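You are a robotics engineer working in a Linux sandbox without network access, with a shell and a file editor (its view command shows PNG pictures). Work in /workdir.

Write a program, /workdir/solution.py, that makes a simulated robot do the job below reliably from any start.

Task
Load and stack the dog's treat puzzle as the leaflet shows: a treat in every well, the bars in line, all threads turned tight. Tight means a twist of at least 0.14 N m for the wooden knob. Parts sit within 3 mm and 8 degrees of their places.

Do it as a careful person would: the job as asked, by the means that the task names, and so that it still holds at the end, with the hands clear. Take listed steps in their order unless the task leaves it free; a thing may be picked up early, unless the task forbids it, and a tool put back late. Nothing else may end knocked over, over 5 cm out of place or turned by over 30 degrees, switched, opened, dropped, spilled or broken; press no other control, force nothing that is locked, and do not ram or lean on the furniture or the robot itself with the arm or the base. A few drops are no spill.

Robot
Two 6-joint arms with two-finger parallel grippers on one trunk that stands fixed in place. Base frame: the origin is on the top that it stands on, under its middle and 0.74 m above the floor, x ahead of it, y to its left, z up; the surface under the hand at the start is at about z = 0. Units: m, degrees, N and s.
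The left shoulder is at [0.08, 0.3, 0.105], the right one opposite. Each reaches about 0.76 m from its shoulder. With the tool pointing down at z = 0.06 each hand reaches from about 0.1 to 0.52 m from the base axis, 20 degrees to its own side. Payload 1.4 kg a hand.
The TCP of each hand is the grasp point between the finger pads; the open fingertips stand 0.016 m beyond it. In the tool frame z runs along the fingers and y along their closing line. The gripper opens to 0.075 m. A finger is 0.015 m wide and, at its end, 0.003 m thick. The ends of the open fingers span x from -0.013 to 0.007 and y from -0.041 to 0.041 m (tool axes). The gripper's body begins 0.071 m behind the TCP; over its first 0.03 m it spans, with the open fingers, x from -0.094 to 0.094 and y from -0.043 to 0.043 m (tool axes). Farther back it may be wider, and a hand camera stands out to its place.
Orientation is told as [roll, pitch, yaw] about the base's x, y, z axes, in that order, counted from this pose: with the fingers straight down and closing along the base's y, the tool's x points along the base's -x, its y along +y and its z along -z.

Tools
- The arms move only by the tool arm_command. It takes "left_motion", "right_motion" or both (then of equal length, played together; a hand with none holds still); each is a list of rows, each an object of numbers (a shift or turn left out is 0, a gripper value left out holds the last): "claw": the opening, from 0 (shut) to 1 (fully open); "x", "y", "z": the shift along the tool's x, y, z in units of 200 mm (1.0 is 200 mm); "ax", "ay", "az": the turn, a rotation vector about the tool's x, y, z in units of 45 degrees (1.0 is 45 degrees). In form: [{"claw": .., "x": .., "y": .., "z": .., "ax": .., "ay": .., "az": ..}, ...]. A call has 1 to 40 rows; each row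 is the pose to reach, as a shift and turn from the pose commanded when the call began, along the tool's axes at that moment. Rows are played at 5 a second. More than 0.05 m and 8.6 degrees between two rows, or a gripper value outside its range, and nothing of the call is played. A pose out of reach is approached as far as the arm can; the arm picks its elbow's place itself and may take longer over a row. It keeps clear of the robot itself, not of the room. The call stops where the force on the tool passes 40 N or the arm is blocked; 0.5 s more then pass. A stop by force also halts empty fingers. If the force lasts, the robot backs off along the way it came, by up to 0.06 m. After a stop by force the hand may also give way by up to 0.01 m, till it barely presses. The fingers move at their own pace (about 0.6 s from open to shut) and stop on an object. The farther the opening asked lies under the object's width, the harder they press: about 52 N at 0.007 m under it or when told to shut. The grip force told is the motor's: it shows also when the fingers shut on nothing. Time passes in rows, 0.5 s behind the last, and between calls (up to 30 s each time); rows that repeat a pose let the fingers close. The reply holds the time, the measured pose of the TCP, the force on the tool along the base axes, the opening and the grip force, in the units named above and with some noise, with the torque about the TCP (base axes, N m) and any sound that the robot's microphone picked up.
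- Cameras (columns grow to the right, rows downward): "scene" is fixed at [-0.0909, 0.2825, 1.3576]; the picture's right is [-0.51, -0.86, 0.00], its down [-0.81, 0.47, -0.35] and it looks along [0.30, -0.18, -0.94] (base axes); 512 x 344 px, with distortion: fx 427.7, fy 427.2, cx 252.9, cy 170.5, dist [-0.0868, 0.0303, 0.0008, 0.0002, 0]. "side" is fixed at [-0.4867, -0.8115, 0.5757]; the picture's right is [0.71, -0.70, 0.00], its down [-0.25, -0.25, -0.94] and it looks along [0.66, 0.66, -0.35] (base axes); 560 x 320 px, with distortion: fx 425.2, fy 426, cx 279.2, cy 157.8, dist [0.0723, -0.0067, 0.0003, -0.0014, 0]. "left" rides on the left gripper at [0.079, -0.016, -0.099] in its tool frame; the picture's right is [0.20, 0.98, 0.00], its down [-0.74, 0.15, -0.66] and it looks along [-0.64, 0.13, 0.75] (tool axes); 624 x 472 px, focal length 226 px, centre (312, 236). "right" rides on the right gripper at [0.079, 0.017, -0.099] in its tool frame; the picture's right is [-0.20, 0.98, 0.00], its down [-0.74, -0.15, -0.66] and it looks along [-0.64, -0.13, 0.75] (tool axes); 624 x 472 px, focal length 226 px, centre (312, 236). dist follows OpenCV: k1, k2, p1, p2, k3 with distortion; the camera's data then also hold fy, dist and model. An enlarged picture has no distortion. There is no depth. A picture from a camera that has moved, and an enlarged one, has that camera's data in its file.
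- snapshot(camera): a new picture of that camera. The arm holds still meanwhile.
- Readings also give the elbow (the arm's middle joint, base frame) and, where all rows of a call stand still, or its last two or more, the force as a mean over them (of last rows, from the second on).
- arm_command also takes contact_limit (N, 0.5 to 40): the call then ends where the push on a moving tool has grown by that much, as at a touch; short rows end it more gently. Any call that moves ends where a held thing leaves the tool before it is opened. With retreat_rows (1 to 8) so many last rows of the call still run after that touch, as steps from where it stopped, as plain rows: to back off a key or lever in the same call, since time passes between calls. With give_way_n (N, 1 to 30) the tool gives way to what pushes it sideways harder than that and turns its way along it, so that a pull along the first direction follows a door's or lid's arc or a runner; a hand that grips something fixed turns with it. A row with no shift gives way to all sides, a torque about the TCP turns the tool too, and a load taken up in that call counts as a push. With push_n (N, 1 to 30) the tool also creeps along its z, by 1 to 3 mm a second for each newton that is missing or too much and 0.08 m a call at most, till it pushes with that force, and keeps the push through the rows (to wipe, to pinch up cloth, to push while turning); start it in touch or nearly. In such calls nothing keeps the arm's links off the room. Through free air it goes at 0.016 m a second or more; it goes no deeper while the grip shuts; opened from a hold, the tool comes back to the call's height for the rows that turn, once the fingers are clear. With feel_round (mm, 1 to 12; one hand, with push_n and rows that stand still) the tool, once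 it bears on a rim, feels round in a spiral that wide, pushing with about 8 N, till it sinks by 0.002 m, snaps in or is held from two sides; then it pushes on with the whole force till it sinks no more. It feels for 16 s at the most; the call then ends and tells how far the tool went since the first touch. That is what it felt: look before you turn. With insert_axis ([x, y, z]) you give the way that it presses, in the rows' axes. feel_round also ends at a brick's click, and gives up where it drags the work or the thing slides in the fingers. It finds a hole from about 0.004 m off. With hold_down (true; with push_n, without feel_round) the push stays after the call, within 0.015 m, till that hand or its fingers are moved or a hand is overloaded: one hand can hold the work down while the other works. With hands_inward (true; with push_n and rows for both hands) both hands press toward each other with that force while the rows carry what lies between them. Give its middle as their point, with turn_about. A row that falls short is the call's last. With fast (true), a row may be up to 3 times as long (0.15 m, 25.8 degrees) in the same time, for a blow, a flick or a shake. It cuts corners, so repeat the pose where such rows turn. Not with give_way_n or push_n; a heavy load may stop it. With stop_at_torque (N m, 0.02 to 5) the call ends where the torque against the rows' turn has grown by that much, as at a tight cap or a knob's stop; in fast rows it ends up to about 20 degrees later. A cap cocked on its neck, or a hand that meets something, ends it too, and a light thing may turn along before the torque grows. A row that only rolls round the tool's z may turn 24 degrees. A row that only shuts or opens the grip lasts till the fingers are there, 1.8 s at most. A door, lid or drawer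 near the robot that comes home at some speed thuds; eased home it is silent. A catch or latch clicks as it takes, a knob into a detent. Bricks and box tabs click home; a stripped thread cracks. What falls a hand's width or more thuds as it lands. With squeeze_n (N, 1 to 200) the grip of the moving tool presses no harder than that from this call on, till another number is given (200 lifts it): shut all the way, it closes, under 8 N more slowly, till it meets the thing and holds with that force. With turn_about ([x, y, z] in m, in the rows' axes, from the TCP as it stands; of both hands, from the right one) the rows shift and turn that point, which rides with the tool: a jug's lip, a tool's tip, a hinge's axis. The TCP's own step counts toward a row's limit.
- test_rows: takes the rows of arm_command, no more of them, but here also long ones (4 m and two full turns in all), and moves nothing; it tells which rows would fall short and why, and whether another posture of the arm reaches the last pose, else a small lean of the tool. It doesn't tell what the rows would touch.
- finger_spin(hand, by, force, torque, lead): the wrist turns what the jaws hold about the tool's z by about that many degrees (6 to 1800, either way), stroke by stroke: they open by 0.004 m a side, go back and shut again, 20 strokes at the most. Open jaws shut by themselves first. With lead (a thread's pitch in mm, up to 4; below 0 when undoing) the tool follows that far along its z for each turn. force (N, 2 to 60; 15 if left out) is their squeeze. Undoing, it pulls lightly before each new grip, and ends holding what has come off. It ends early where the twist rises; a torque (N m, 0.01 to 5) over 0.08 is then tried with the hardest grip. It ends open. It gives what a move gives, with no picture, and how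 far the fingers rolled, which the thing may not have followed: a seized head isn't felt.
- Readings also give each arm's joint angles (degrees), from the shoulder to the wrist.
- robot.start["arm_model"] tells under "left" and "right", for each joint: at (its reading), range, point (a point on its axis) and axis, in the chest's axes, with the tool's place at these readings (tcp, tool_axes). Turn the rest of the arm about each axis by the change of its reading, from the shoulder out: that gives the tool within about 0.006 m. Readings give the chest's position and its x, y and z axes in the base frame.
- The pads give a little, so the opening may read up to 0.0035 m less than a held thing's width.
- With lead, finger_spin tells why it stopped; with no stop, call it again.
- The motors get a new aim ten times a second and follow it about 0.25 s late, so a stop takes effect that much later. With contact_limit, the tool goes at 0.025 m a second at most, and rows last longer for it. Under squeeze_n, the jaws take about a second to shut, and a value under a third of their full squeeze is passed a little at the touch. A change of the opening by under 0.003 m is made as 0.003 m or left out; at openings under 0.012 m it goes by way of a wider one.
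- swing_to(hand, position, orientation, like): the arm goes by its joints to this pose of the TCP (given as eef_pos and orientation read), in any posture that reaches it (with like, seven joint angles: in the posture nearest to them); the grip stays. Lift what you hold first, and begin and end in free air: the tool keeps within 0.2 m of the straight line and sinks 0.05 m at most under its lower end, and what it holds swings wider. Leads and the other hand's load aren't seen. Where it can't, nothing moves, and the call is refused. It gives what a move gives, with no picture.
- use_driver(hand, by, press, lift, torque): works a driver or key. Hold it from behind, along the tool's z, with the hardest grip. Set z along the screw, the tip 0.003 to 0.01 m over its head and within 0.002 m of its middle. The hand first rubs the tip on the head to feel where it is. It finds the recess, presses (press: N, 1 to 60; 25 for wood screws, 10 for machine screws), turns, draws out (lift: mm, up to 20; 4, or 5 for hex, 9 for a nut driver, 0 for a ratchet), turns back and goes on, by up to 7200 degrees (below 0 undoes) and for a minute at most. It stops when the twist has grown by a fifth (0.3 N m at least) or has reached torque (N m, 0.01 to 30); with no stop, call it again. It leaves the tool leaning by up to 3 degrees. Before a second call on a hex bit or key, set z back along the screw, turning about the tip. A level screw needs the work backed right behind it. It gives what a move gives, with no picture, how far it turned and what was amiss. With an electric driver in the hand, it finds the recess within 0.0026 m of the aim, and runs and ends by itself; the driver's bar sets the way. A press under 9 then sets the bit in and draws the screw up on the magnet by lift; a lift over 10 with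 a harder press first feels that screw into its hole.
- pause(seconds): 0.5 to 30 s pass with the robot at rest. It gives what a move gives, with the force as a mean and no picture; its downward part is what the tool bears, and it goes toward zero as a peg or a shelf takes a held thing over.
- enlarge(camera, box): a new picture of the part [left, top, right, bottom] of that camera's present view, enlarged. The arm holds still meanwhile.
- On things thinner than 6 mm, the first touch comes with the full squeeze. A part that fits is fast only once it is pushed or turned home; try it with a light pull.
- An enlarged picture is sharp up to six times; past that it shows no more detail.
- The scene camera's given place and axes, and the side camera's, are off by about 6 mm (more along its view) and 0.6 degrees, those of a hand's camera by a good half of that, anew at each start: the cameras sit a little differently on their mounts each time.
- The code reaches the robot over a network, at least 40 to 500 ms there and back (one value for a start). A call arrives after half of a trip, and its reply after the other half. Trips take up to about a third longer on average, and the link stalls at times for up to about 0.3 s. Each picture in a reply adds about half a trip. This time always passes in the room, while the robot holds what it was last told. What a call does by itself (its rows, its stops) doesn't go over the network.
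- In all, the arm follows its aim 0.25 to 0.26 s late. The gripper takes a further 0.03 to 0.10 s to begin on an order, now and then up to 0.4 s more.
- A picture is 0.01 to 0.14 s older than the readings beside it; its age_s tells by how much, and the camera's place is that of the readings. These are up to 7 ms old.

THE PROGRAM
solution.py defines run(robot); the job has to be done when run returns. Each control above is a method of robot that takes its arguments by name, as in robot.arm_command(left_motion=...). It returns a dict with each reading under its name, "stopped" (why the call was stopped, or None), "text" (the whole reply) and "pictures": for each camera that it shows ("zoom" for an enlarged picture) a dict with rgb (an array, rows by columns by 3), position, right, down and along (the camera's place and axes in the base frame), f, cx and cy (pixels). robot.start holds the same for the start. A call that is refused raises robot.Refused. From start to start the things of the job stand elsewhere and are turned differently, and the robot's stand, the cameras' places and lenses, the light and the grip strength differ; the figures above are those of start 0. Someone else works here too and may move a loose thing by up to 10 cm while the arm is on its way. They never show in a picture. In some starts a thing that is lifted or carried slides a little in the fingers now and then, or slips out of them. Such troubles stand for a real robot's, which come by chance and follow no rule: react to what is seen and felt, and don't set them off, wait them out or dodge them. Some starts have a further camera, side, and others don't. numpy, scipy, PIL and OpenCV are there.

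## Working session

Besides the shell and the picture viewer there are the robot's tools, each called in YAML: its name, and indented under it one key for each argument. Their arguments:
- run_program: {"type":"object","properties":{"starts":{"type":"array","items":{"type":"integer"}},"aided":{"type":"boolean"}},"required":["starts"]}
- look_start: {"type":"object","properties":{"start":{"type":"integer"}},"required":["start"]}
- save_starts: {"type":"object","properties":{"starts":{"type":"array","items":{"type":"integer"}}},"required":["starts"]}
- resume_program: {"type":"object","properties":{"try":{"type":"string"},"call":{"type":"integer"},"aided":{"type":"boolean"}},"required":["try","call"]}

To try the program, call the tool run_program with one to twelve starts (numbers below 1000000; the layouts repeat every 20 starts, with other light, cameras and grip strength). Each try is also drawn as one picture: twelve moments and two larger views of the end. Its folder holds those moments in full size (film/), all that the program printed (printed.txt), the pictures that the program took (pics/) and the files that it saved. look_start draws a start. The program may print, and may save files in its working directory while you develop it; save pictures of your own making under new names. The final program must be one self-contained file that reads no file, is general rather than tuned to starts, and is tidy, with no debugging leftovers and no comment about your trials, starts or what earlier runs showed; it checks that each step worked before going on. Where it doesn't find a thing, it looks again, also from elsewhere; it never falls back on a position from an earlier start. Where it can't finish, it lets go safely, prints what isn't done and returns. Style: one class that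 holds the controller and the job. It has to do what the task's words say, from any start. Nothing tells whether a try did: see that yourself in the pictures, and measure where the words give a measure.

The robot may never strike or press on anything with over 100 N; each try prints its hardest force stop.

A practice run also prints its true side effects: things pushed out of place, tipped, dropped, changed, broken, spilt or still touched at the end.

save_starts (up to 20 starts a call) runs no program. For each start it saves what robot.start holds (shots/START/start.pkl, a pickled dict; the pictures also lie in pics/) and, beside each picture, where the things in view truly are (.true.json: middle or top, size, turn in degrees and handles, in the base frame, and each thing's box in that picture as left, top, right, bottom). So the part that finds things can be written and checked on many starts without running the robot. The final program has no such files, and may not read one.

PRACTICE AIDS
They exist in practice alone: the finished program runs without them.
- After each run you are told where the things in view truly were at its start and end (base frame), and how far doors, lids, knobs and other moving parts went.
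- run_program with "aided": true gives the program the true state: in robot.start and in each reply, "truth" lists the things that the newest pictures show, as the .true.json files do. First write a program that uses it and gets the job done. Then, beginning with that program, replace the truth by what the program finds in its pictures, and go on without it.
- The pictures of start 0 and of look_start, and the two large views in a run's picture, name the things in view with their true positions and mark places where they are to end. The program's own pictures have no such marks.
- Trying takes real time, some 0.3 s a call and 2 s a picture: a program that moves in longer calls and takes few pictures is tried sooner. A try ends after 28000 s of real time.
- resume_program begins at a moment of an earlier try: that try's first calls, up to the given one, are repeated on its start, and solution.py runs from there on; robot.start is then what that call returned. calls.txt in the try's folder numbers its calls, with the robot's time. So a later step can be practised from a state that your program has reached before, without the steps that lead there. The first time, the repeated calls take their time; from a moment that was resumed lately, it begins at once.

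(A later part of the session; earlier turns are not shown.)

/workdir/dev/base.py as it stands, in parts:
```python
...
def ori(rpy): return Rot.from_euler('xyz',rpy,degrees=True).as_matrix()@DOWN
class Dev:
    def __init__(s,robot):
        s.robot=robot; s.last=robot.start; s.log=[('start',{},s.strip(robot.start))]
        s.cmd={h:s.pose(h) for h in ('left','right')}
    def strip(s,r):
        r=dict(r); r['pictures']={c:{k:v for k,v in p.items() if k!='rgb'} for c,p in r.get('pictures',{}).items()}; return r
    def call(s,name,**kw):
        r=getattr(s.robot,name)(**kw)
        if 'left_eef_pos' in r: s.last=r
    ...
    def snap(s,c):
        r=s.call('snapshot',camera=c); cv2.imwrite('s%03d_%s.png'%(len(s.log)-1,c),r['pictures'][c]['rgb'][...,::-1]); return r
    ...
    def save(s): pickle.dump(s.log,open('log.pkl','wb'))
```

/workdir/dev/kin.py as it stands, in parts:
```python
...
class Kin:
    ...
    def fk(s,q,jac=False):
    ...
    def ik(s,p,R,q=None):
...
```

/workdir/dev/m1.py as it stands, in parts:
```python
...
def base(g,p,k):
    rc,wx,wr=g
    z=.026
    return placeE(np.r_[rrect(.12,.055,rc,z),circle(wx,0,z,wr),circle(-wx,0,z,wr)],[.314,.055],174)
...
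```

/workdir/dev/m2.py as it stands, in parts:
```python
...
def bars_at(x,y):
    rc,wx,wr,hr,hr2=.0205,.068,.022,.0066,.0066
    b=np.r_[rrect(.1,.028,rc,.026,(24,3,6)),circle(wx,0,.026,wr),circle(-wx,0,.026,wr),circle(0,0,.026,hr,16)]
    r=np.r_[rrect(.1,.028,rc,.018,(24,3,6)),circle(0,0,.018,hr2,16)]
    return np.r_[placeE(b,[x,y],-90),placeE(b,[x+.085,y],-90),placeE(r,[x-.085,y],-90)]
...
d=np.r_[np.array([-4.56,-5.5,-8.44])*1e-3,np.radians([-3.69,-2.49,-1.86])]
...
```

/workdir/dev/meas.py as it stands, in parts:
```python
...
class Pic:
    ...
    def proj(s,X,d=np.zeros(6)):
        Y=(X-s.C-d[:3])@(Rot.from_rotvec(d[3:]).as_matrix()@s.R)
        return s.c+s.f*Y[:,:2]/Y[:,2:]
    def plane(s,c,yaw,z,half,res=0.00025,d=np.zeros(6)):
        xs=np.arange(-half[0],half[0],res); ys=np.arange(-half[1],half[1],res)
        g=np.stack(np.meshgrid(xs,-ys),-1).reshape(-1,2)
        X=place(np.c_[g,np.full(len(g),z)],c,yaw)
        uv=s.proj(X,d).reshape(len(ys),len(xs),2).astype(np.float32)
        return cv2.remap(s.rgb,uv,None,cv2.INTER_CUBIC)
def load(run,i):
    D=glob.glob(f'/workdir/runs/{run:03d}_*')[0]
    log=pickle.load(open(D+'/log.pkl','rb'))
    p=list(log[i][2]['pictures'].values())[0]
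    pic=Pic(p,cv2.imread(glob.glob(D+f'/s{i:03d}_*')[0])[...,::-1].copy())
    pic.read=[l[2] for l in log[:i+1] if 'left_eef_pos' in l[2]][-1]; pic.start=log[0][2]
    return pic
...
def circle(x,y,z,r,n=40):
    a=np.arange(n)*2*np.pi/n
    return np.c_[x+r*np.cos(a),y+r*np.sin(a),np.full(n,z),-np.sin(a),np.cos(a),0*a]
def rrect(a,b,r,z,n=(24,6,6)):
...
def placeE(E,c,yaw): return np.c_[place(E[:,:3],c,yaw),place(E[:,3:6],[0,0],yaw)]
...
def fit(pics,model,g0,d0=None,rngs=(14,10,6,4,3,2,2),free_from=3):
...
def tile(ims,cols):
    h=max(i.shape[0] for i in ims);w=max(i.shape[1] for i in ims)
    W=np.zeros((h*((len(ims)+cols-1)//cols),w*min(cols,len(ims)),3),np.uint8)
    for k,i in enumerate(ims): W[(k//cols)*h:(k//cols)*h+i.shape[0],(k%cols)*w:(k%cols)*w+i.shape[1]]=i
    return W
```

run_program:
  starts: [18,38,19]
  aided: true

```text
start 18: the program ran to its end; ended at 135 s after 110 calls; force stops 0; side effects: none; picture: runs/005_start18/film.png
truly, at the start (base frame, m): treat puzzle base middle [0.314, 0.055, 0.049], turned 174.0 degrees; beige dog treat middle [0.398, -0.13, 0.011], turned -75.0 degrees; beige dog treat middle [0.298, -0.233, 0.011], turned -93.0 degrees; blue treat bar middle [0.38, 0.33, 0.015], turned -90.0 degrees; brown dog treat middle [0.337, -0.19, 0.011], turned -176.0 degrees; brown dog treat middle [0.388, -0.188, 0.011], turned -4.0 degrees; yellow treat bar middle [0.465, 0.33, 0.015], turned -90.0 degrees; green dog treat middle [0.346, -0.14, 0.011], turned -93.0 degrees; green dog treat middle [0.434, -0.248, 0.011], turned 166.0 degrees; red cover bar middle [0.295, 0.33, 0.011], turned -90.0 degrees; wooden knob middle [0.452, -0.182, 0.02], turned 92.0 degrees; puzzle parts tray middle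 [0.38, 0.33, 0.007], turned -90.0 degrees; dog treat tray middle [0.37, -0.185, 0.007], turned -88.0 degrees; leaflet middle [0.629, 0.062, 0.133], turned -90.0 degrees; cooling tray middle [0.595, -0.38, -0.188], turned -90.0 degrees
truly, at the end (base frame, m): treat puzzle base middle [0.314, 0.055, 0.049], turned 174.0 degrees; beige dog treat middle [0.398, -0.13, 0.011], turned -75.0 degrees; beige dog treat middle [0.298, -0.233, 0.011], turned -93.0 degrees; blue treat bar middle [0.38, 0.33, 0.015], turned -90.0 degrees; brown dog treat middle [0.337, -0.19, 0.011], turned -176.0 degrees; brown dog treat middle [0.388, -0.188, 0.011], turned -4.0 degrees; yellow treat bar middle [0.465, 0.33, 0.015], turned -90.0 degrees; green dog treat middle [0.346, -0.14, 0.011], turned -93.0 degrees; green dog treat middle [0.434, -0.248, 0.011], turned 166.0 degrees; red cover bar middle [0.295, 0.33, 0.011], turned -90.0 degrees; wooden knob middle [0.452, -0.182, 0.02], turned 92.0 degrees; puzzle parts tray middle [0.38, 0.33, 0.007], turned -90.0 degrees; dog treat tray middle [0.37, -0.185, 0.007], turned -88.0 degrees
69.5, 95.6, -76.7] 0.075 None []
81 left [0.25 0.4  0.16] err mm [-3.4 -1.2 -2.1] deg [ 0.3  0.8 -0.7] F [-1.8, -2.3, -2.8] [-21.3, -22.0, 0.0, 114.9, 67.8, 92.5, -22.5] 0.075 None []
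82 right [ 0.3513 -0.1483  0.1627] err mm [ 1.6  0.7 -2.7] deg [ 0.2  0.2 -0.7] F [2.2, 1.0, 1.3] [34.1, 14.2, 0.0, 80.3, 81.4, 90.2, -58.7] 0.075 None []
84 right [ 0.2467 -0.0714  0.1244] err mm [ 2.9 -0.4  5.4] deg [ 0.2 -0.7  0.2] F [0.6, -0.4, 0.7] [49.4, 15.9, 0.0, 85.5, 79.5, 90.5, 8.0] 0.075 None []
86 right [ 0.3019 -0.1058  0.1025] err mm [-0.2  2.7  3.7] deg [ 0.2 -0.6 -0.1] F [0.1, 1.4, 0.5] [43.3, 19.5, 0.0, 86.4, 76.9, 90.0, -31.0] 0.075 None []
88 right [ 0.2286 -0.113   0.1687] err mm [ 2.   3.2 -0.3] deg [0.3 0.2 0.3] F [1.6, -0.3, 1.5] [44.0, -5.2, 0.0, 99.0, 73.9, 88.7, 19.1] 0.075 None []
90 right [0.4178 0.0156 0.1699] err mm [-2.5 -0.3  3.8] deg [ 0.4 -0.2 -0.1] F [-4.5, -3.7, -2.9] [47.1, 41.1, 0.0, 38.1, 85.4, 91.4, -70.9] 0.075 None []
92 right [ 0.3073 -0.105   0.1665] err mm [ 1.6  0.2 -2.2] deg [-0.3  0.   0.6] F [0.6, 0.4, -0.6] [41.8, 11.2, 0.0, 82.6, 77.7, 90.7, -24.5] 0.075 None []
94 right [ 0.2437 -0.0819  0.1504] err mm [ 1.4 -0.8 -0.5] deg [-0.6  0.2 -0. ] F [3.0, 2.0, 2.1] [48.2, 0.8, 0.0, 97.3, 69.2, 89.8, 8.2] 0.075 None []
96 right [ 0.2357 -0.0412  0.1526] err mm [-0.  -3.  -1.1] deg [ 0.  -0.4  0.2] F [-2.0, -3.7, -3.8] [52.9, 6.1, 0.0, 91.4, 69.9, 89.6, 17.4] 0.075 None []
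98 right [ 0.2924 -0.0015  0.136 ] err mm [-1.5 -0.4  3.8] deg [-0.  -0.5  0.8] F [-1.3, 0.1, 1.3] [45.0, 8.8, 0.0, 93.9, 58.6, 87.8, 68.4] 0.075 None []
100 right [0.283  0.0125 0.1463] err mm [ 0.5 -2.1 -3.6] deg [-0.8  0.7 -0.9] F [1.3, 1.1, 1.0] [47.6, 8.3, 0.0, 94.2, 55.0, 87.6, 57.9] 0.075 None []
102 right [0.2933 0.0359 0.1578] err mm [-0.9 -1.7  0.6] deg [ 0.1 -0.4  0.3] F [-4.2, -4.9, -3.4] [48.8, 26.2, 0.0, 64.9, 82.9, 89.5, 85.4] 0.075 None []
104 right [ 0.2251 -0.0803  0.1423] err mm [ 0.9  1.3 -1.3] deg [-0.1  0.4 -0.6] F [2.7, 1.7, 1.3] [52.3, 15.3, 0.0, 84.6, 85.1, 89.7, 4.1] 0.075 None []
106 right [ 0.2959 -0.1853  0.1178] err mm [0.9 0.7 1.1] deg [-0.5 -0.1 -0.2] F [1.9, 1.2, 1.6] [35.6, -15.4, 0.0, 121.1, 53.3, 94.0, -48.2] 0.075 None []
108 right [ 0.3396 -0.0979  0.117 ] err mm [-0.6 -2.4  0.9] deg [-0.2 -0.5 -0.6] F [-2.6, -2.1, -0.4] [42.2, 23.6, 0.0, 78.1, 82.8, 89.9, -65.1] 0.075 None []
110 right [ 0.25 -0.4   0.16] err mm [-1.1  0.5 -1.1] deg [-0.5  0.9  0.5] F [1.4, 0.8, 0.8] [-21.1, -21.3, 0.0, 114.3, 67.7, 92.9, -22.1] 0.075 None []

start 38: the program ran to its end; ended at 144 s after 110 calls; force stops 0; side effects: none; picture: runs/005_start38/film.png
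truly, at the start (base frame, m): treat puzzle base middle [0.314, 0.055, 0.049], turned 174.0 degrees; beige dog treat middle [0.398, -0.13, 0.011], turned -75.0 degrees; beige dog treat middle [0.298, -0.233, 0.011], turned -93.0 degrees; blue treat bar middle [0.38, 0.33, 0.015], turned -90.0 degrees; brown dog treat middle [0.337, -0.19, 0.011], turned -176.0 degrees; brown dog treat middle [0.388, -0.188, 0.011], turned -4.0 degrees; yellow treat bar middle [0.465, 0.33, 0.015], turned -90.0 degrees; green dog treat middle [0.346, -0.14, 0.011], turned -93.0 degrees; green dog treat middle [0.434, -0.248, 0.011], turned 166.0 degrees; red cover bar middle [0.295, 0.33, 0.011], turned -90.0 degrees; wooden knob middle [0.452, -0.182, 0.02], turned 92.0 degrees; puzzle parts tray middle [0.38, 0.33, 0.007], turned -90.0 degrees; dog treat tray middle [0.37, -0.185, 0.007], turned -88.0 degrees; leaflet middle [0.629, 0.062, 0.133], turned -90.0 degrees
truly, at the end (base frame, m): treat puzzle base middle [0.314, 0.055, 0.049], turned 174.0 degrees; beige dog treat middle [0.398, -0.13, 0.011], turned -75.0 degrees; beige dog treat middle [0.298, -0.233, 0.011], turned -93.0 degrees; blue treat bar middle [0.38, 0.33, 0.015], turned -90.0 degrees; brown dog treat middle [0.337, -0.19, 0.011], turned -176.0 degrees; brown dog treat middle [0.388, -0.188, 0.011], turned -4.0 degrees; yellow treat bar middle [0.465, 0.33, 0.015], turned -90.0 degrees; green dog treat middle [0.346, -0.14, 0.011], turned -93.0 degrees; green dog treat middle [0.434, -0.248, 0.011], turned 166.0 degrees; red cover bar middle [0.295, 0.33, 0.011], turned -90.0 degrees; wooden knob middle [0.452, -0.182, 0.02], turned 92.0 degrees; puzzle parts tray middle [0.38, 0.33, 0.007], turned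 -90.0 degrees; dog treat tray middle [0.37, -0.185, 0.007], turned -88.0 degrees
76.9] 0.0749 None []
81 left [0.25 0.4  0.16] err mm [-3.7 -1.8 -2.1] deg [ 0.2  0.8 -0.5] F [-2.0, -1.5, -2.7] [-21.3, -21.9, 0.0, 114.8, 68.0, 92.5, -22.3] 0.0749 None []
82 right [ 0.3513 -0.1483  0.1627] err mm [ 1.5 -0.2 -2.2] deg [ 0.4  0.3 -0.5] F [2.3, 1.4, 0.9] [33.9, 14.1, 0.0, 80.4, 81.5, 90.0, -59.1] 0.0749 None []
84 right [ 0.2467 -0.0714  0.1244] err mm [ 1.2 -1.9  4.8] deg [ 0.1 -0.6  0.2] F [0.8, -0.4, 0.9] [49.4, 15.5, 0.0, 86.2, 79.4, 90.4, 8.0] 0.0749 None []
86 right [ 0.3019 -0.1058  0.1025] err mm [ 0.  -0.4  4.7] deg [-0.2 -0.4 -0.3] F [-1.0, 0.3, 1.1] [43.0, 19.4, 0.0, 86.4, 77.3, 90.2, -31.2] 0.0749 None []
88 right [ 0.2286 -0.113   0.1687] err mm [1.7 2.3 0.2] deg [0.6 0.3 0.2] F [1.8, 1.8, 0.4] [43.8, -5.5, 0.0, 99.2, 73.9, 88.4, 19.1] 0.0749 None []
90 right [0.4178 0.0156 0.1699] err mm [-3.5 -1.3  3.4] deg [ 0.5 -0.2 -0.2] F [-4.1, -4.1, -2.6] [47.1, 40.4, 0.0, 39.6, 84.6, 91.4, -70.8] 0.0749 None []
92 right [ 0.3073 -0.105   0.1665] err mm [ 1.7  2.  -0.3] deg [-0.7 -0.   0.7] F [1.5, 2.6, 2.0] [42.2, 11.7, 0.0, 81.6, 78.4, 91.0, -24.3] 0.0749 None []
94 right [ 0.2437 -0.0819  0.1504] err mm [ 1.4 -0.3  1.8] deg [-0.7  0.2  0.2] F [2.0, 1.3, 1.8] [48.3, 1.0, 0.0, 96.6, 69.7, 89.9, 8.1] 0.0749 None []
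96 right [ 0.2357 -0.0412  0.1526] err mm [-0.1 -3.1 -0.1] deg [ 0.  -0.4  0.2] F [-2.1, -2.8, -2.5] [52.9, 6.1, 0.0, 91.2, 70.2, 89.6, 17.4] 0.0749 None []
98 right [ 0.2924 -0.0015  0.136 ] err mm [-2.1 -0.6  4.7] deg [ 0.1 -0.2  0.7] F [0.3, 0.3, 1.4] [45.0, 8.7, 0.0, 93.8, 58.8, 87.6, 68.6] 0.0749 None []
100 right [0.283  0.0125 0.1463] err mm [-0.6 -3.5 -5.6] deg [-1.1  1.  -0.5] F [1.4, 0.6, 0.2] [47.5, 8.3, 0.0, 94.4, 55.2, 87.4, 57.7] 0.0749 None []
102 right [0.2933 0.0359 0.1578] err mm [-1.7 -2.7  1.6] deg [ 0.4 -0.3  0.2] F [-3.1, -4.7, -1.7] [48.7, 25.7, 0.0, 65.4, 82.7, 89.3, 85.5] 0.0749 None []
104 right [ 0.2251 -0.0803  0.1423] err mm [ 0.3  1.4 -0.2] deg [ 0.1  0.4 -0.7] F [1.7, 1.6, 1.2] [52.4, 15.2, 0.0, 84.5, 85.3, 89.7, 4.3] 0.0749 None []
106 right [ 0.2959 -0.1853  0.1178] err mm [0.6 0.  0.6] deg [-0.4  0.  -0.2] F [2.4, 2.3, 2.9] [35.5, -15.6, 0.0, 121.3, 53.3, 93.9, -48.3] 0.0749 None []
108 right [ 0.3396 -0.0979  0.117 ] err mm [-0.2 -2.6  1.1] deg [-0.1 -0.4 -0.4] F [-3.0, -2.7, -1.8] [42.1, 23.7, 0.0, 78.0, 82.9, 89.9, -65.4] 0.0749 None []
110 right [ 0.25 -0.4   0.16] err mm [-2.7 -1.2 -1.7] deg [-0.3  1.1  0.4] F [1.3, -0.3, 1.3] [-21.8, -21.2, 0.0, 114.3, 68.0, 92.5, -22.8] 0.0749 None []

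start 19: the program ran to its end; ended at 164 s after 110 calls; force stops 0; side effects: none; picture: runs/005_start19/film.png
truly, at the start (base frame, m): treat puzzle base middle [0.318, -0.024, 0.049], turned 7.0 degrees; beige dog treat middle [0.374, -0.395, 0.007], turned -77.0 degrees; beige dog treat middle [0.275, -0.298, 0.011], turned 3.0 degrees; blue treat bar middle [0.38, 0.28, 0.015], turned -90.0 degrees; brown dog treat middle [0.333, -0.235, 0.011], turned -119.0 degrees; brown dog treat middle [0.35, -0.289, 0.011], turned -82.0 degrees; yellow treat bar middle [0.465, 0.28, 0.015], turned -90.0 degrees; green dog treat middle [0.442, -0.2, 0.011], turned 69.0 degrees; green dog treat middle [0.289, -0.156, 0.007], turned -18.0 degrees; red cover bar middle [0.295, 0.28, 0.011], turned -90.0 degrees; wooden knob middle [0.452, -0.275, 0.02], turned 90.0 degrees; puzzle parts tray middle [0.38, 0.28, 0.007], turned -90.0 degrees; dog treat tray middle [0.37, -0.275, 0.007], turned -90.0 degrees; leaflet middle [0.63, -0.01, 0.133], turned -90.0 degrees; cooling tray middle [0.595, -0.43, -0.188], turned -90.0 degrees
truly, at the end (base frame, m): treat puzzle base middle [0.318, -0.024, 0.049], turned 7.0 degrees; beige dog treat middle [0.374, -0.395, 0.007], turned -77.0 degrees; beige dog treat middle [0.275, -0.298, 0.011], turned 3.0 degrees; blue treat bar middle [0.38, 0.28, 0.015], turned -90.0 degrees; brown dog treat middle [0.333, -0.235, 0.011], turned -119.0 degrees; brown dog treat middle [0.35, -0.289, 0.011], turned -82.0 degrees; yellow treat bar middle [0.465, 0.28, 0.015], turned -90.0 degrees; green dog treat middle [0.442, -0.2, 0.011], turned 69.0 degrees; green dog treat middle [0.289, -0.156, 0.007], turned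 -18.0 degrees; red cover bar middle [0.295, 0.28, 0.011], turned -90.0 degrees; wooden knob middle [0.452, -0.275, 0.02], turned 90.0 degrees; puzzle parts tray middle [0.38, 0.28, 0.007], turned -90.0 degrees; dog treat tray middle [0.37, -0.275, 0.007], turned -90.0 degrees
, 93.3, -46.3] 0.075 None []
81 left [0.25 0.4  0.16] err mm [-0.6 -1.2 -1.2] deg [ 0.3 -0.2 -0.7] F [-1.9, -1.6, -3.1] [-21.4, -22.2, 0.0, 115.0, 67.1, 92.1, -22.5] 0.075 None []
82 right [ 0.2286 -0.113   0.1687] err mm [ 1.   0.9 -2.2] deg [-0.3  0.7 -0.1] F [1.4, 0.0, 0.3] [43.9, -5.1, 0.0, 99.3, 74.3, 88.9, 19.5] 0.075 None []
84 right [0.2627 0.0363 0.1357] err mm [-1.2 -4.9  0.1] deg [-0.4  0.2 -0.2] F [-3.0, -4.0, -1.8] [51.7, 16.2, 0.0, 84.5, 69.3, 88.8, 87.1] 0.075 None []
86 right [ 0.2553 -0.1858  0.1632] err mm [ 2.6  3.2 -0.9] deg [ 0.4 -0.1 -0.2] F [2.1, 2.3, 1.3] [30.5, -6.8, 0.0, 101.6, 76.6, 89.8, -0.3] 0.075 None []
88 right [ 0.3335 -0.1744  0.1257] err mm [-4.5 -0.2 -1. ] deg [ 0.   0.8 -0.3] F [-3.2, -1.4, -1.0] [30.3, 9.9, 0.0, 93.6, 73.6, 90.0, -39.2] 0.075 None []
90 right [ 0.3073 -0.105   0.1665] err mm [-2.3 -1.3 -3.1] deg [0.3 0.  0.2] F [-2.1, -2.0, -2.6] [41.8, 9.8, 0.0, 84.5, 76.8, 90.2, -24.1] 0.075 None []
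92 right [ 0.2437 -0.0819  0.1504] err mm [ 3.5  0.2 -0.7] deg [-0.4  0.3 -0.1] F [2.6, 1.5, 1.7] [47.9, 1.3, 0.0, 96.9, 69.1, 89.6, 8.1] 0.075 None []
94 right [ 0.2357 -0.0412  0.1526] err mm [ 1.6 -0.1  0.8] deg [ 0.  -0.2  0. ] F [-0.9, -0.6, -1.4] [52.9, 6.8, 0.0, 90.1, 70.5, 89.5, 17.6] 0.075 None []
96 right [ 0.2924 -0.0015  0.136 ] err mm [-2.6  1.3  4.2] deg [ 0.3 -0.3  0.6] F [-0.9, 1.0, 1.6] [45.2, 8.8, 0.0, 93.8, 58.5, 87.6, 68.9] 0.075 None []
98 right [ 0.233  -0.2191  0.1554] err mm [5.4 4.2 0.5] deg [ 0.2 -0.6 -0. ] F [0.6, 2.3, 2.0] [26.5, -29.4, 0.0, 120.1, 64.4, 90.7, -1.6] 0.075 None []
100 right [ 0.3417 -0.0809  0.144 ] err mm [-1.3 -1.4  0.1] deg [ 0.9 -0.2 -0.9] F [-3.2, -3.0, -3.0] [44.4, 18.8, 0.0, 78.1, 80.2, 89.8, -70.1] 0.075 None []
102 right [ 0.2332 -0.084   0.1383] err mm [1.4 2.1 0.7] deg [-0.4  0.4  0.2] F [2.4, 0.9, 2.1] [54.7, 0.6, 0.0, 100.0, 68.6, 90.5, -20.0] 0.075 None []
104 right [0.283  0.0125 0.1463] err mm [-2.4  0.5  2.8] deg [ 0.4 -0.2  0.9] F [0.8, 2.1, 1.0] [48.0, 7.4, 0.0, 94.2, 54.5, 86.9, 56.8] 0.075 None []
106 right [ 0.2025 -0.1886  0.1299] err mm [2.8 4.5 2.7] deg [ 0.5 -0.4 -0.1] F [1.4, 2.0, 0.8] [33.8, -29.0, 0.0, 124.4, 64.2, 88.4, 14.3] 0.075 None []
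108 right [ 0.2177 -0.1387  0.1104] err mm [ 0.9 -1.8 -1.4] deg [ 0.1 -0.4  0.1] F [-1.0, -2.7, -2.0] [38.3, -8.1, 0.0, 115.3, 66.9, 89.5, 34.9] 0.075 None []
110 right [ 0.25 -0.4   0.16] err mm [-1.   4.4 -3.6] deg [-0.   0.9 -0.2] F [-1.9, 3.3, -4.4] [-20.3, -21.5, 0.0, 114.8, 67.7, 92.9, -20.7] 0.075 None []
```

```bash
cd /workdir; ls runs
```

```text
002_start13
003_start14
004_start18
005_start18
005_start19
005_start38
```

```bash
cd /workdir/dev; sed -i "s#D=glob.glob(f'/workdir/runs/{run:03d}_\*')\[0\]#D=glob.glob(f'/workdir/runs/{run:03d}_*' if isinstance(run,int) else f'/workdir/runs/{run}')[0]#" meas.py; cat > m3.py <<'EOF'
from meas import *
exec(open('m2.py').read().split('for s in range')[0])
out={}
for run in ('005_start18','005_start38','005_start19'):
    log=pickle.load(open(f'../runs/{run}/log.pkl','rb')); st=log[0][2]
    T={t['name']:t for t in st['truth']}; b=T['treat puzzle base']
    z=.026
    Eb=placeE(np.r_[rrect(.12,.055,.025,z),circle(.068,0,z,.022),circle(-.068,0,z,.022)],b['centre'][:2],b['yaw'])
    Ea=bars_at(*T['blue treat bar']['centre'][:2])
    for h in ('left','right'):
        k=Kin(st['arm_model'][h],np.array([0,0,.105]))
        pc,Rc=np.array(st[h+'_eef_pos']),ori(st[h+'_orientation']); qprev=k.at; rec=[]; dt=None
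        for i,(n,kw,r) in enumerate(log):
            if h+'_motion' in kw:
                w=kw[h+'_motion'][-1]; pc=pc+Rc@np.array([w['x'],w['y'],w['z']])*.2; Rc=Rc@Rot.from_rotvec(np.array([w['ax'],w['ay'],w['az']])*45,degrees=True).as_matrix()
                q=np.radians(np.array(r[h+'_joint angles'])[[0,1,3,4,5,6]]); qc=k.ik(pc,Rc,q)
                x,R=k.fk(q); e=dict(q=q,qc=qc,dq=q-qprev,fk=np.r_[(x-r[h+'_eef_pos'])*1e3,Rot.from_matrix(R@ori(r[h+'_orientation']).T).as_rotvec(degrees=True)],F=np.r_[r[h+'_force'],r[h+'_torque']],tcp=np.array(r[h+'_eef_pos'])); qprev=q
                rec.append(e)
                if i+1<len(log) and log[i+1][0]=='snapshot':
                    p=load(run,i+1); e['C']=p.C; e['R']=p.R; e['i']=i+1
                    for nm,E in (('bars',Ea),('base',Eb)):
                        u=p.proj(E[:,:3]); vis=((u[:,0]>0)&(u[:,0]<624)&(u[:,1]>0)&(u[:,1]<230)&((E[:,:3]-p.C)@p.R[:,2]>0)).mean()
                        if vis<.7 or (h=='right' and nm=='bars'): continue
                        ax=k.fk(q,True)[2][3:,3]
                        inits=[np.r_[np.cross(ax*np.radians(a),p.C-x),ax*np.radians(a)] for a in (-4,0,4)]
                        best=min((fit([p],lambda g,p,k:E,[],d0=d0,rngs=(20,14,14,10,6,4,3,2,2)) for d0 in inits),key=lambda r:r[2])
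                        e[nm]=(best[1][0],best[2])
        out[run,h]=(k,rec,T)
        print(run,h,'fk std',np.std([e['fk'] for e in rec],0),'mean',np.mean([e['fk'] for e in rec],0))
        U=np.degrees([e['qc']-e['q'] for e in rec]); D=np.degrees([e['dq'] for e in rec])
        for j in range(6):
            a=U[D[:,j]>3,j];b_=U[D[:,j]<-3,j]
            if len(a)and len(b_):print('   j',j+1,'up %.2f±%.2f down %.2f±%.2f'%(np.median(a),1.48*np.median(abs(a-np.median(a))),np.median(b_),1.48*np.median(abs(b_-np.median(b_)))),end='')
        print()
        print([round(e[n][1],2).item() for e in rec for n in('bars','base') if n in e])
pickle.dump(out,open('cal.pkl','wb'))
EOF
export OMP_NUM_THREADS=1 OPENBLAS_NUM_THREADS=1; time python3 m3.py
```

```text
005_start18 left fk std [0.23 0.18 0.24 0.05 0.07 0.05] mean [-0.04  0.   -0.07  0.    0.01 -0.  ]
   j 1 up 0.23±0.14 down -0.41±0.24   j 2 up 0.61±0.30 down -0.48±0.25   j 3 up 0.49±0.43 down -0.77±0.17   j 4 up 0.43±0.24 down -0.35±0.42   j 5 up 0.37±0.28 down -0.44±0.32   j 6 up 0.46±0.24 down -0.49±0.17
[0.25, 0.24, 0.24, 0.45, 0.23, 0.51, 0.23, 0.5, 0.22, 0.25, 0.24, 0.25, 0.24, 0.24, 0.23, 0.24]
005_start18 right fk std [0.18 0.24 0.25 0.04 0.05 0.05] mean [ 0.02 -0.01  0.02  0.    0.01 -0.01]
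   j 1 up 0.14±0.09 down -0.26±0.22   j 2 up 0.73±0.07 down -0.53±0.11   j 3 up 0.45±0.34 down -0.96±0.12   j 4 up 0.41±0.15 down -0.32±0.33   j 5 up -0.70±0.22 down -0.43±0.00   j 6 up 0.34±0.13 down -0.50±0.15
[0.41, 0.45, 0.28, 0.29, 0.27]
005_start38 left fk std [0.22 0.19 0.17 0.04 0.06 0.05] mean [-0.02 -0.02  0.04 -0.01 -0.02 -0.01]
   j 1 up 0.27±0.16 down -0.31±0.16   j 2 up 0.46±0.25 down -0.44±0.25   j 3 up 0.59±0.24 down -0.58±0.29   j 4 up 0.23±0.31 down -0.43±0.33   j 5 up 0.27±0.28 down -0.11±0.81   j 6 up 0.45±0.36 down -0.36±0.13
[0.23, 0.23, 0.19, 0.47, 0.22, 0.51, 0.2, 0.24, 0.31, 0.23, 0.21, 0.24, 0.24, 0.22, 0.22, 0.23]
005_start38 right fk std [0.16 0.19 0.18 0.06 0.06 0.03] mean [ 0.04 -0.01 -0.12 -0.01  0.02 -0.01]
   j 1 up 0.15±0.06 down -0.15±0.07   j 2 up 0.71±0.65 down -0.49±0.10   j 3 up 0.44±0.36 down -1.21±0.59   j 4 up 0.72±0.29 down -0.54±0.27   j 5 up -0.45±0.00 down -0.43±0.00   j 6 up 0.38±0.07 down -0.29±0.15
[0.19, 0.2, 0.05, 0.19, 0.2]
005_start19 left fk std [0.19 0.22 0.22 0.04 0.05 0.05] mean [-0.03  0.02 -0.08  0.01  0.01  0.  ]
   j 1 up 0.24±0.22 down -0.26±0.45   j 2 up 0.54±0.41 down -0.55±0.26   j 3 up 0.51±0.48 down -0.72±0.07   j 4 up 0.32±0.45 down -0.42±0.28   j 5 up -0.23±0.41 down -0.29±0.10   j 6 up 0.33±0.26 down -0.37±0.31
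[0.5, 0.54, 0.23, 0.76, 0.23, 0.23, 0.57, 0.23, 0.63, 0.24, 0.23, 0.23, 0.23, 0.23, 0.24]
005_start19 right fk std [0.26 0.15 0.24 0.04 0.04 0.05] mean [-0.04 -0.04 -0.01 -0.    0.    0.  ]
   j 1 up 0.22±0.16 down -0.45±0.30   j 2 up 0.43±0.41 down -0.82±0.30   j 3 up 0.42±0.23 down -0.73±0.83   j 4 up 1.04±0.17 down -0.39±0.20   j 5 up -0.60±0.35 down 0.42±0.00   j 6 up 0.22±0.16 down -0.62±0.17
[0.21, 0.23, 0.22, 0.23, 0.23, 0.24, 0.2, 0.21, 0.24, 0.25]
real	0m17.363s
user	0m16.600s
sys	0m0.325s
```

```bash
cd /workdir/dev; cat > m4.py <<'EOF'
from meas import *
exec(open('m2.py').read().split('for s in range')[0])
out=pickle.load(open('cal.pkl','rb'))
def model(k,e,x):
    # x: off6, mount6, sag3, lash6, stand6, len2
    q=e['q']; p,R,J=k.fk(q,True)
    rr=np.linalg.norm(p[:2]-k.pt[0,:2])
    sag=np.zeros(6); sag[1:4]=-J[2,1:4]*x[12:15]/0.3
    dq=x[:6]+sag-np.sign(e['dq'])*x[15:21]
    p2,R2=k.fk(q+dq)
    A=R2@R.T; C=p2+A@(e['C']-p); Rc=A@e['R']
    C=C+Rc@x[6:9]; Rc=Rc@Rot.from_rotvec(x[9:12]).as_matrix()
    ax=J[3:,1]; l1=np.cross(ax,J[:3,2]-J[:3,1]); l2=np.cross(ax,J[:3,3]-J[:3,2])
    C=C+x[27]*l1/.26+x[28]*l2/.25
    S=Rot.from_rotvec(x[24:27]).as_matrix(); C=k.pt[0]+S@(C-k.pt[0])+x[21:24]; Rc=S@Rc
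    return np.r_[C-e['C'],Rot.from_matrix(Rc@e['R'].T).as_rotvec()]
def attcp(e,d): return np.r_[(d[:3]+Rot.from_rotvec(d[3:]).apply(e['tcp']-e['C'])-(e['tcp']-e['C']))*1e3,np.degrees(d[3:])]
def solve(k,data,sig,x0=None):
    def res(x): return np.r_[np.concatenate([(attcp(e,model(k,e,x*sig))-attcp(e,d))/[.4,.4,.4,.1,.1,.1] for e,d in data]),x]
    r=least_squares(res,np.zeros(29),loss='soft_l1',f_scale=1.5,max_nfev=30)
    return r.x*sig,r.fun[:-29].reshape(-1,6)*[.4,.4,.4,.1,.1,.1]
r_=np.radians
S0=np.r_[r_([1.5,1.5,1.5,4,1.5,1.5]),[.003]*3,r_([.4]*3),r_([1,1,1]),r_([.2]*6),[.003]*3,r_([.5]*3),.002,.002]
if __name__=='__main__':
  for run in ('005_start18','005_start38','005_start19'):
    k,rec,T=out[run,'left']; b=T['treat puzzle base']
    data=[(e,e[n][0]) for e in rec for n in('bars','base') if n in e and e[n][1]<.3]
    x,res=solve(k,data,S0)
    Ea=bars_at(*T['blue treat bar']['centre'][:2])
    rec=[e for e in rec if 'i' in e]; pics=[load(run,e['i']) for e in rec]
    def mdl(g,p,_):
        z=g[3]; return np.r_[Ea,placeE(B0+[0,0,z,0,0,0],g[:2],np.degrees(g[2]))]
    B0=np.r_[rrect(.12,.055,.025,0),circle(.068,0,0,.022),circle(-.068,0,0,.022)]
    g=np.r_[b['centre'][:2],r_(b['yaw']),.026]
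    D=[fit([p],lambda _,p,k_:mdl(g,p,0),[],d0=model(k,e,x),rngs=(8,6,4,3,2,2))[1][0] for p,e in zip(pics,rec)]
    def vis(p,E,d):
        u=p.proj(E[:,:3],d); return ((u[:,0]>0)&(u[:,0]<624)&(u[:,1]>0)&(u[:,1]<230)&((E[:,:3]-p.C)@p.R[:,2]>0)).mean()
    sc=[min(vis(p,Ea,d),vis(p,mdl(g,p,0)[len(Ea):],d)) for p,d in zip(pics,D)]; ii=np.argsort(sc)[-4:]
    g,_,_=fit([pics[i] for i in ii],mdl,g,d0=[D[i] for i in ii],rngs=(5,4,3,2,2),free_from=0)
    print(run,'base',g[[0,1,3]]*1e3,np.degrees(g[2]),b['centre'],b['yaw'],np.sort(sc)[-4:])
    D=[fit([p],lambda _,p,k_:mdl(g,p,0),[],d0=model(k,e,x),rngs=(8,6,4,3,2,2))[1][0] for p,e in zip(pics,rec)]
    data=list(zip(rec,D))
    for name,on in (('off+mount',[(0,12)]),('+sag',[(0,15)]),('+lash',[(0,21)]),('+stand',[(0,27)]),('all',[(0,29)])):
        s=np.zeros(29)
        for a,b_ in on: s[a:b_]=S0[a:b_]
        x,res=solve(k,data,s)
        print('  ',name,'mad',1.48*np.median(abs(res),0))
        if name in('+lash','all'): print('      off',np.degrees(x[:6]),'mnt',x[6:9]*1e3,np.degrees(x[9:12]),'sag',np.degrees(x[12:15]),'lash',np.degrees(x[15:21]),'stand',x[21:24]*1e3,np.degrees(x[24:27]),x[27:]*1e3)
EOF
export OMP_NUM_THREADS=1 OPENBLAS_NUM_THREADS=1; time python3 m4.py
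```

```text
005_start18 base [313.28  54.64  28.08] 174.32430087954162 [0.314, 0.055, 0.049] 174.0 [0.63 0.66 0.71 0.76]
   off+mount mad [1.33 5.61 4.76 0.13 0.2  0.22]
   +sag mad [1.13 6.09 0.99 0.16 0.45 0.22]
   +lash mad [1.22 5.96 1.08 0.16 0.44 0.23]
      off [ 0.11 -6.38  8.25 -4.8  -1.25 -1.41] mnt [-0.36  7.58 -5.  ] [ 0.05 -0.17  0.03] sag [ 3.27 -4.73  4.49] lash [-0.01  0.02  0.04 -0.01 -0.   -0.03] stand [0. 0. 0.] [0. 0. 0.] [0. 0.]
   +stand mad [0.28 0.42 0.41 0.06 0.15 0.06]
   all mad [0.25 0.4  0.4  0.07 0.14 0.06]
      off [-0.42 -0.07 -0.05 -4.27 -1.82 -1.88] mnt [-0.14  3.69 -0.71] [ 0.02 -0.04  0.15] sag [ 0.29  0.11 -0.06] lash [0.13 0.03 0.03 0.03 0.02 0.04] stand [-17.86  -0.48   0.18] [ 0.32 -0.44  0.04] [0.5  0.26]
005_start38 base [313.31  54.51  28.25] 174.45523460847429 [0.314, 0.055, 0.049] 174.0 [0.62 0.66 0.71 0.74]
   off+mount mad [1.37 5.69 4.49 0.12 0.14 0.23]
   +sag mad [1.12 6.54 0.97 0.12 0.47 0.22]
   +lash mad [1.24 6.39 0.99 0.12 0.52 0.2 ]
      off [ 0.09 -6.44  8.64 -4.91 -1.36 -1.44] mnt [-1.48  4.51 -3.  ] [-0.13 -0.04  0.17] sag [ 3.37 -5.06  4.77] lash [-0.01  0.04  0.03 -0.    0.   -0.06] stand [0. 0. 0.] [0. 0. 0.] [0. 0.]
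   +stand mad [0.28 0.32 0.28 0.07 0.13 0.07]
   all mad [0.28 0.25 0.29 0.06 0.12 0.07]
      off [-0.47 -0.02  0.11 -4.38 -1.86 -1.97] mnt [-1.3   0.01  1.68] [-0.15  0.08  0.28] sag [ 0.28  0.02 -0.08] lash [0.14 0.02 0.02 0.04 0.02 0.02] stand [-18.31  -0.97   0.58] [ 0.23 -0.41  0.05] [0.9  0.57]
005_start19 base [318.53 -24.15  27.96] 6.945632606721379 [0.318, -0.024, 0.049] 7.0 [0.38 0.42 0.47 0.67]
   off+mount mad [1.98 7.53 5.04 0.15 0.16 0.21]
   +sag mad [2.25 7.29 2.49 0.18 0.39 0.2 ]
   +lash mad [1.59 6.22 2.31 0.21 0.41 0.18]
      off [-0.8   5.68 -7.36  4.04 -0.35 -1.9 ] mnt [ 2.   -1.78 -1.22] [-0.02  0.28  0.28] sag [-2.39  5.07 -3.98] lash [ 0.39  0.03 -0.01  0.01  0.02  0.19] stand [0. 0. 0.] [0. 0. 0.] [0. 0.]
   +stand mad [0.35 0.28 0.32 0.09 0.1  0.04]
   all mad [0.35 0.3  0.29 0.09 0.1  0.04]
      off [ 0.21 -0.18  0.24  4.88  0.   -0.9 ] mnt [ 1.97  0.38 -5.06] [0.08 0.16 0.12] sag [0.29 0.03 0.35] lash [ 0.16  0.04 -0.01  0.01  0.02  0.04] stand [20.68  0.01 -7.6 ] [-0.21 -0.39 -0.02] [0.18 0.13]
real	2m11.707s
user	2m8.853s
sys	0m0.486s
```

```bash
cd /workdir && python3 - <<'EOF'
s=open('dev/base.py').read()
s=s.replace("class Dev:","""_f=[]
def print(*a):
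    if not _f: _f.append(open('log.txt','w',buffering=1))
    _f[0].write(' '.join(map(str,a))+'\\n')
class Dev:""")
open('dev/base.py','w').write(s)
EOF
cat > dev/e4.py <<'EOF'
def run(robot):
    d=Dev(robot)
    E=Rot.from_rotvec([3.2,2.55,1.6],degrees=True).as_matrix()
    off=np.array([.0025,.0143,0])
    def go(p,yaw,**k): return d.go('left',np.array(p)+off,E@ori([0,0,yaw]),**k)
    R=ori([0,0,-90]); c=np.array([.3133,.0546,0])+R@[.004,0,0]
    go(c+[0,.06,.1],-90,claw=.6)
    go(c+[0,0,.062],-90,claw=.6); d.snap('left')
    go(c+[0,0,.062],-90,claw=0,hold=3); d.snap('left')
    go(c+[0,0,.085],-90,step=.004,hold=2); d.snap('left'); print(d.snap('scene')['truth'][0])
    c2=np.array([.23,.06,0])
    go(c2+[0,0,.085],-50,step=.008,hold=2); d.snap('left'); print(d.snap('scene')['truth'][0])
    go(c2+[0,0,.062],-50,step=.004,hold=2)
    go(c2+[0,0,.062],-50,claw=.6,hold=3)
    go(c2+[0,0,.14],-50)
    d.save()
EOF
cat dev/base.py dev/kin.py dev/e4.py > solution.py
```

```text
(no output)
```

run_program:
  starts: [18]
  aided: true

```text
start 18: the program ran to its end; ended at 17 s after 14 calls; force stops 0; side effects: none; picture: runs/006_start18/film.png
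truly, at the start (base frame, m): treat puzzle base middle [0.314, 0.055, 0.049], turned 174.0 degrees; beige dog treat middle [0.398, -0.13, 0.011], turned -75.0 degrees; beige dog treat middle [0.298, -0.233, 0.011], turned -93.0 degrees; blue treat bar middle [0.38, 0.33, 0.015], turned -90.0 degrees; brown dog treat middle [0.337, -0.19, 0.011], turned -176.0 degrees; brown dog treat middle [0.388, -0.188, 0.011], turned -4.0 degrees; yellow treat bar middle [0.465, 0.33, 0.015], turned -90.0 degrees; green dog treat middle [0.346, -0.14, 0.011], turned -93.0 degrees; green dog treat middle [0.434, -0.248, 0.011], turned 166.0 degrees; red cover bar middle [0.295, 0.33, 0.011], turned -90.0 degrees; wooden knob middle [0.452, -0.182, 0.02], turned 92.0 degrees; puzzle parts tray middle [0.38, 0.33, 0.007], turned -90.0 degrees; dog treat tray middle [0.37, -0.185, 0.007], turned -88.0 degrees; leaflet middle [0.629, 0.062, 0.133], turned -90.0 degrees; cooling tray middle [0.595, -0.38, -0.188], turned -90.0 degrees
truly, at the end (base frame, m): treat puzzle base middle [0.239, 0.054, 0.049], turned -152.0 degrees; beige dog treat middle [0.398, -0.13, 0.011], turned -75.0 degrees; beige dog treat middle [0.298, -0.233, 0.011], turned -93.0 degrees; blue treat bar middle [0.38, 0.33, 0.015], turned -90.0 degrees; brown dog treat middle [0.337, -0.19, 0.011], turned -176.0 degrees; brown dog treat middle [0.388, -0.188, 0.011], turned -4.0 degrees; yellow treat bar middle [0.465, 0.33, 0.015], turned -90.0 degrees; green dog treat middle [0.346, -0.14, 0.011], turned -93.0 degrees; green dog treat middle [0.434, -0.248, 0.011], turned 166.0 degrees; red cover bar middle [0.295, 0.33, 0.011], turned -90.0 degrees; wooden knob middle [0.452, -0.182, 0.02], turned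 92.0 degrees; dog treat tray middle [0.37, -0.185, 0.007], turned -88.0 degrees; puzzle parts tray middle [0.38, 0.33, 0.007], turned -90.0 degrees; cooling tray middle [0.595, -0.38, -0.188], turned -90.0 degrees; leaflet middle [0.629, 0.062, 0.133], turned -90.0 degrees
```

```bash
cd /workdir/runs/006* && cat log.txt; cd ../004*/; python3 -c "
import cv2,numpy as np
ims=[cv2.resize(cv2.imread(f)[160:400,110:520],None,fx=2,fy=2,interpolation=cv2.INTER_CUBIC) for f in ('s002_right.png','s003_left.png','s011_right.png','s016_left.png')]
ims=[(255*(i/255.)**.6).astype('uint8') for i in ims]
cv2.imwrite('../../view/a.png',np.vstack([np.hstack(ims[:2]),np.hstack(ims[2:])]))"
```

```text
1 left [0.3158 0.1329 0.1   ] err mm [0.2 0.  2.2] deg [-0.4  0.1  1.1] F [0.0, -0.5, 1.7] [39.4, 17.1, 0.0, 90.7, 76.0, 90.4, -47.9] 0.0451 None []
2 left [0.3158 0.0729 0.062 ] err mm [-0.7  3.7  1.4] deg [ 0.3  0.2 -0.1] F [-2.5, 3.0, -1.2] [46.4, 27.0, 0.0, 85.9, 71.6, 90.4, -42.1] 0.0451 None []
4 left [0.3158 0.0729 0.062 ] err mm [1.8 2.8 1.3] deg [ 0.2 -0.5 -0.3] F [-1.3, 2.4, -0.4] [46.4, 27.0, 0.0, 85.9, 71.0, 90.8, -42.2] 0.0117 None []
6 left [0.3158 0.0729 0.085 ] err mm [ -0.5   2.5 -18.3] deg [ 0.6  0.9 -0.2] F [-3.8, 5.5, -10.7] [46.4, 27.9, 0.0, 84.0, 73.4, 90.1, -42.2] 0.0117 None []
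{'name': 'treat puzzle base', 'centre': [0.311, 0.054, 0.052], 'size': [0.24, 0.11, 0.099], 'yaw': 174.0, 'tilt': 1, 'foot_top_z': [0.0, 0.104]}
9 left [0.2325 0.0743 0.085 ] err mm [  7.4   0.8 -20. ] deg [ 2.1  0.2 -0.3] F [3.6, -3.4, -9.6] [51.5, 19.9, 0.0, 96.1, 69.8, 91.1, 2.9] 0.0116 None []
{'name': 'treat puzzle base', 'centre': [0.239, 0.054, 0.05], 'size': [0.24, 0.11, 0.099], 'yaw': -152.0, 'tilt': 0, 'foot_top_z': [0.0, 0.099]}
12 left [0.2325 0.0743 0.062 ] err mm [ 7.7 -0.2  1.2] deg [ 0.2 -1.2 -0.3] F [4.9, -2.2, 2.7] [51.5, 17.9, 0.0, 98.6, 66.9, 91.1, 3.0] 0.0116 None []
13 left [0.2325 0.0743 0.062 ] err mm [ 3.6  1.  -0.5] deg [ 0.2 -0.5 -0.1] F [1.0, 0.0, -0.2] [51.7, 17.7, 0.0, 99.4, 66.8, 90.5, 3.2] 0.0445 None []
14 left [0.2325 0.0743 0.14  ] err mm [ 1.8  3.5 -6.1] deg [ 1.   0.2 -0.1] F [0.4, 2.6, -2.0] [51.7, 16.6, 0.0, 84.5, 83.9, 90.5, 3.2] 0.0445 None []
```

View /workdir/view/a.png

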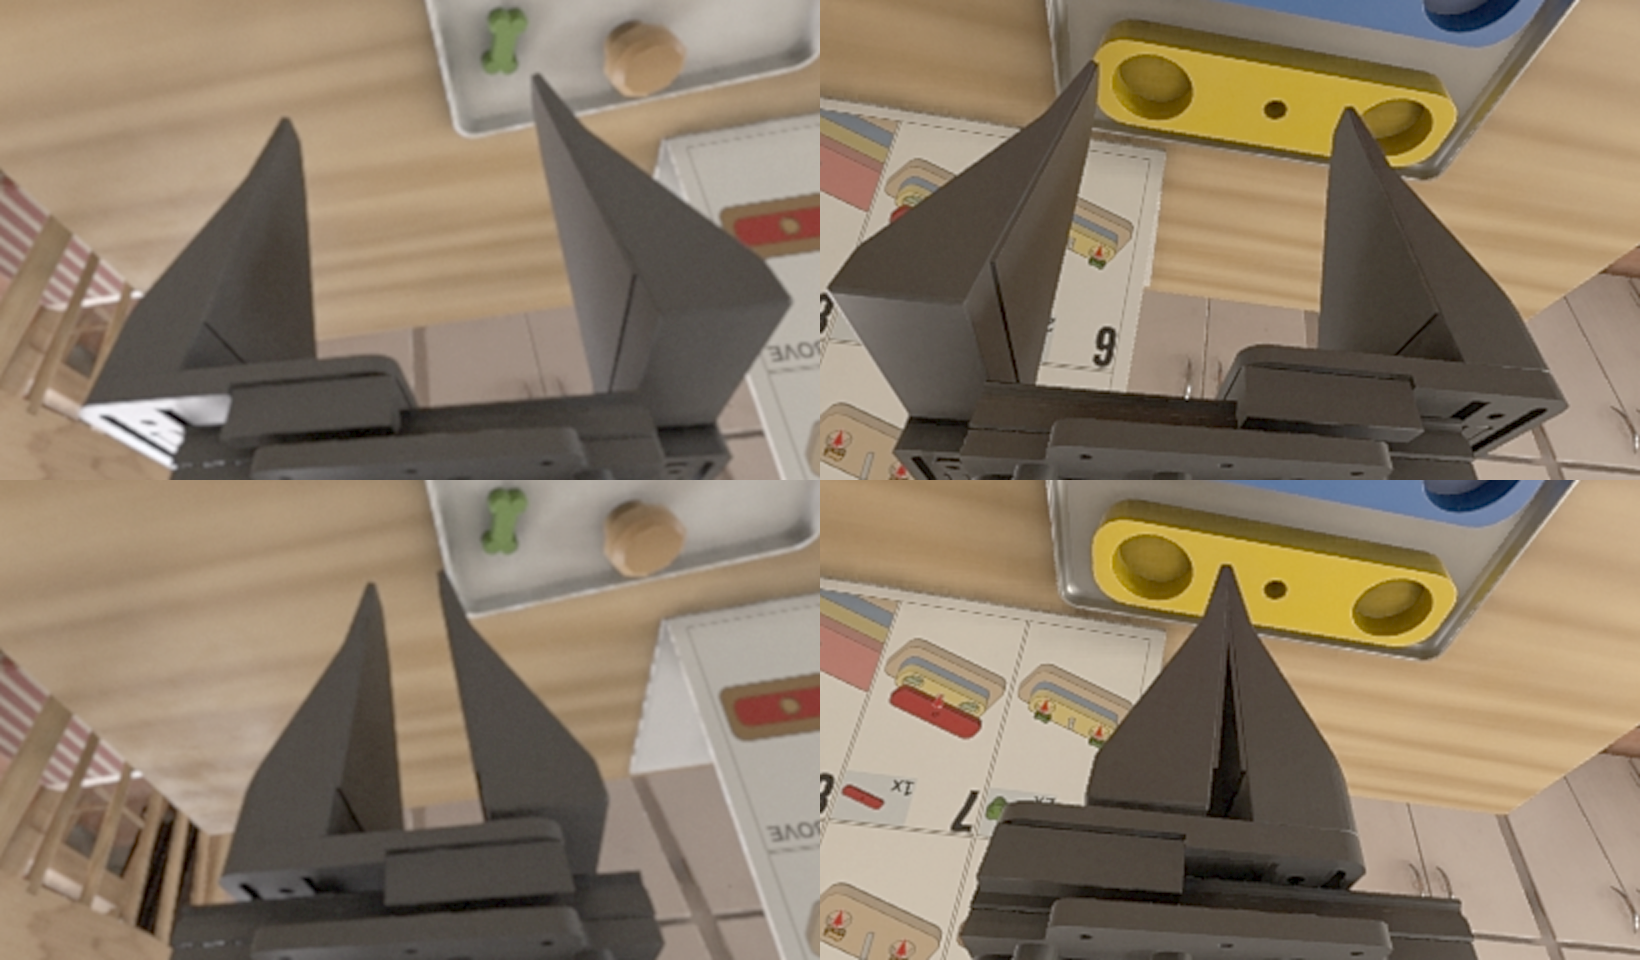

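```bash
cd /workdir/dev; cat > m5.py <<'EOF'
from meas import *
ims=[]
def grid(im,res,half):
    im=np.ascontiguousarray((255*(im[...,::-1]/255.)**.7).astype('uint8'))
    H,W=im.shape[:2]
    for k in range(-20,21):
        x=int(W/2+k*.005/res); y=int(H/2+k*.005/res)
        for j in range(-20,21): cv2.circle(im,(x,int(H/2+j*.005/res)),2 if k==0 or j==0 else 1,(255,255,0),-1)
    return im
def vert(p,c,az,half,res,d=np.zeros(6)):
    xs=np.arange(-half[0],half[0],res); ys=np.arange(-half[1],half[1],res)
    g=np.stack(np.meshgrid(xs,-ys),-1).reshape(-1,2)
    X=np.array(c)+np.c_[g[:,0]*np.cos(np.radians(az)),g[:,0]*np.sin(np.radians(az)),g[:,1]]
    return cv2.remap(p.rgb,p.proj(X,d).reshape(len(ys),len(xs),2).astype(np.float32),None,cv2.INTER_CUBIC)
d=np.r_[np.array([3.95,-4.65,-11.78])*1e-3,np.radians([.56,.22,-.02])]
p=load(4,31)
ims.append(grid(p.plane([.398,-.13],-75,.016,(.025,.025),1e-4,d),1e-4,0))
ims.append(grid(p.plane([.452,-.182],92,.034,(.025,.025),1e-4,d),1e-4,0))
p=load(4,30)
ims.append(grid(vert(p,[.452,-.182,.02],-56,(.04,.04),1.6e-4),1.6e-4,0))
ims.append(grid(vert(p,[.434,-.248,.011],-14,(.04,.04),1.6e-4),1.6e-4,0))
print(p.C)
p=load(4,25); t=np.array(p.read['right_eef_pos'])
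ims.append(grid(vert(p,t+[0,0,.085],-50,(.125,.125),5e-4),2.5e-4,0))
p=load(4,32)
ims.append(grid(vert(p,[.314,.055,.08],-48,(.04,.04),1.6e-4),1.6e-4,0))
cv2.imwrite('../view/a.png',tile(ims,3))
EOF
python3 m5.py
```

```text
[-0.68 -1.17  0.57]
```

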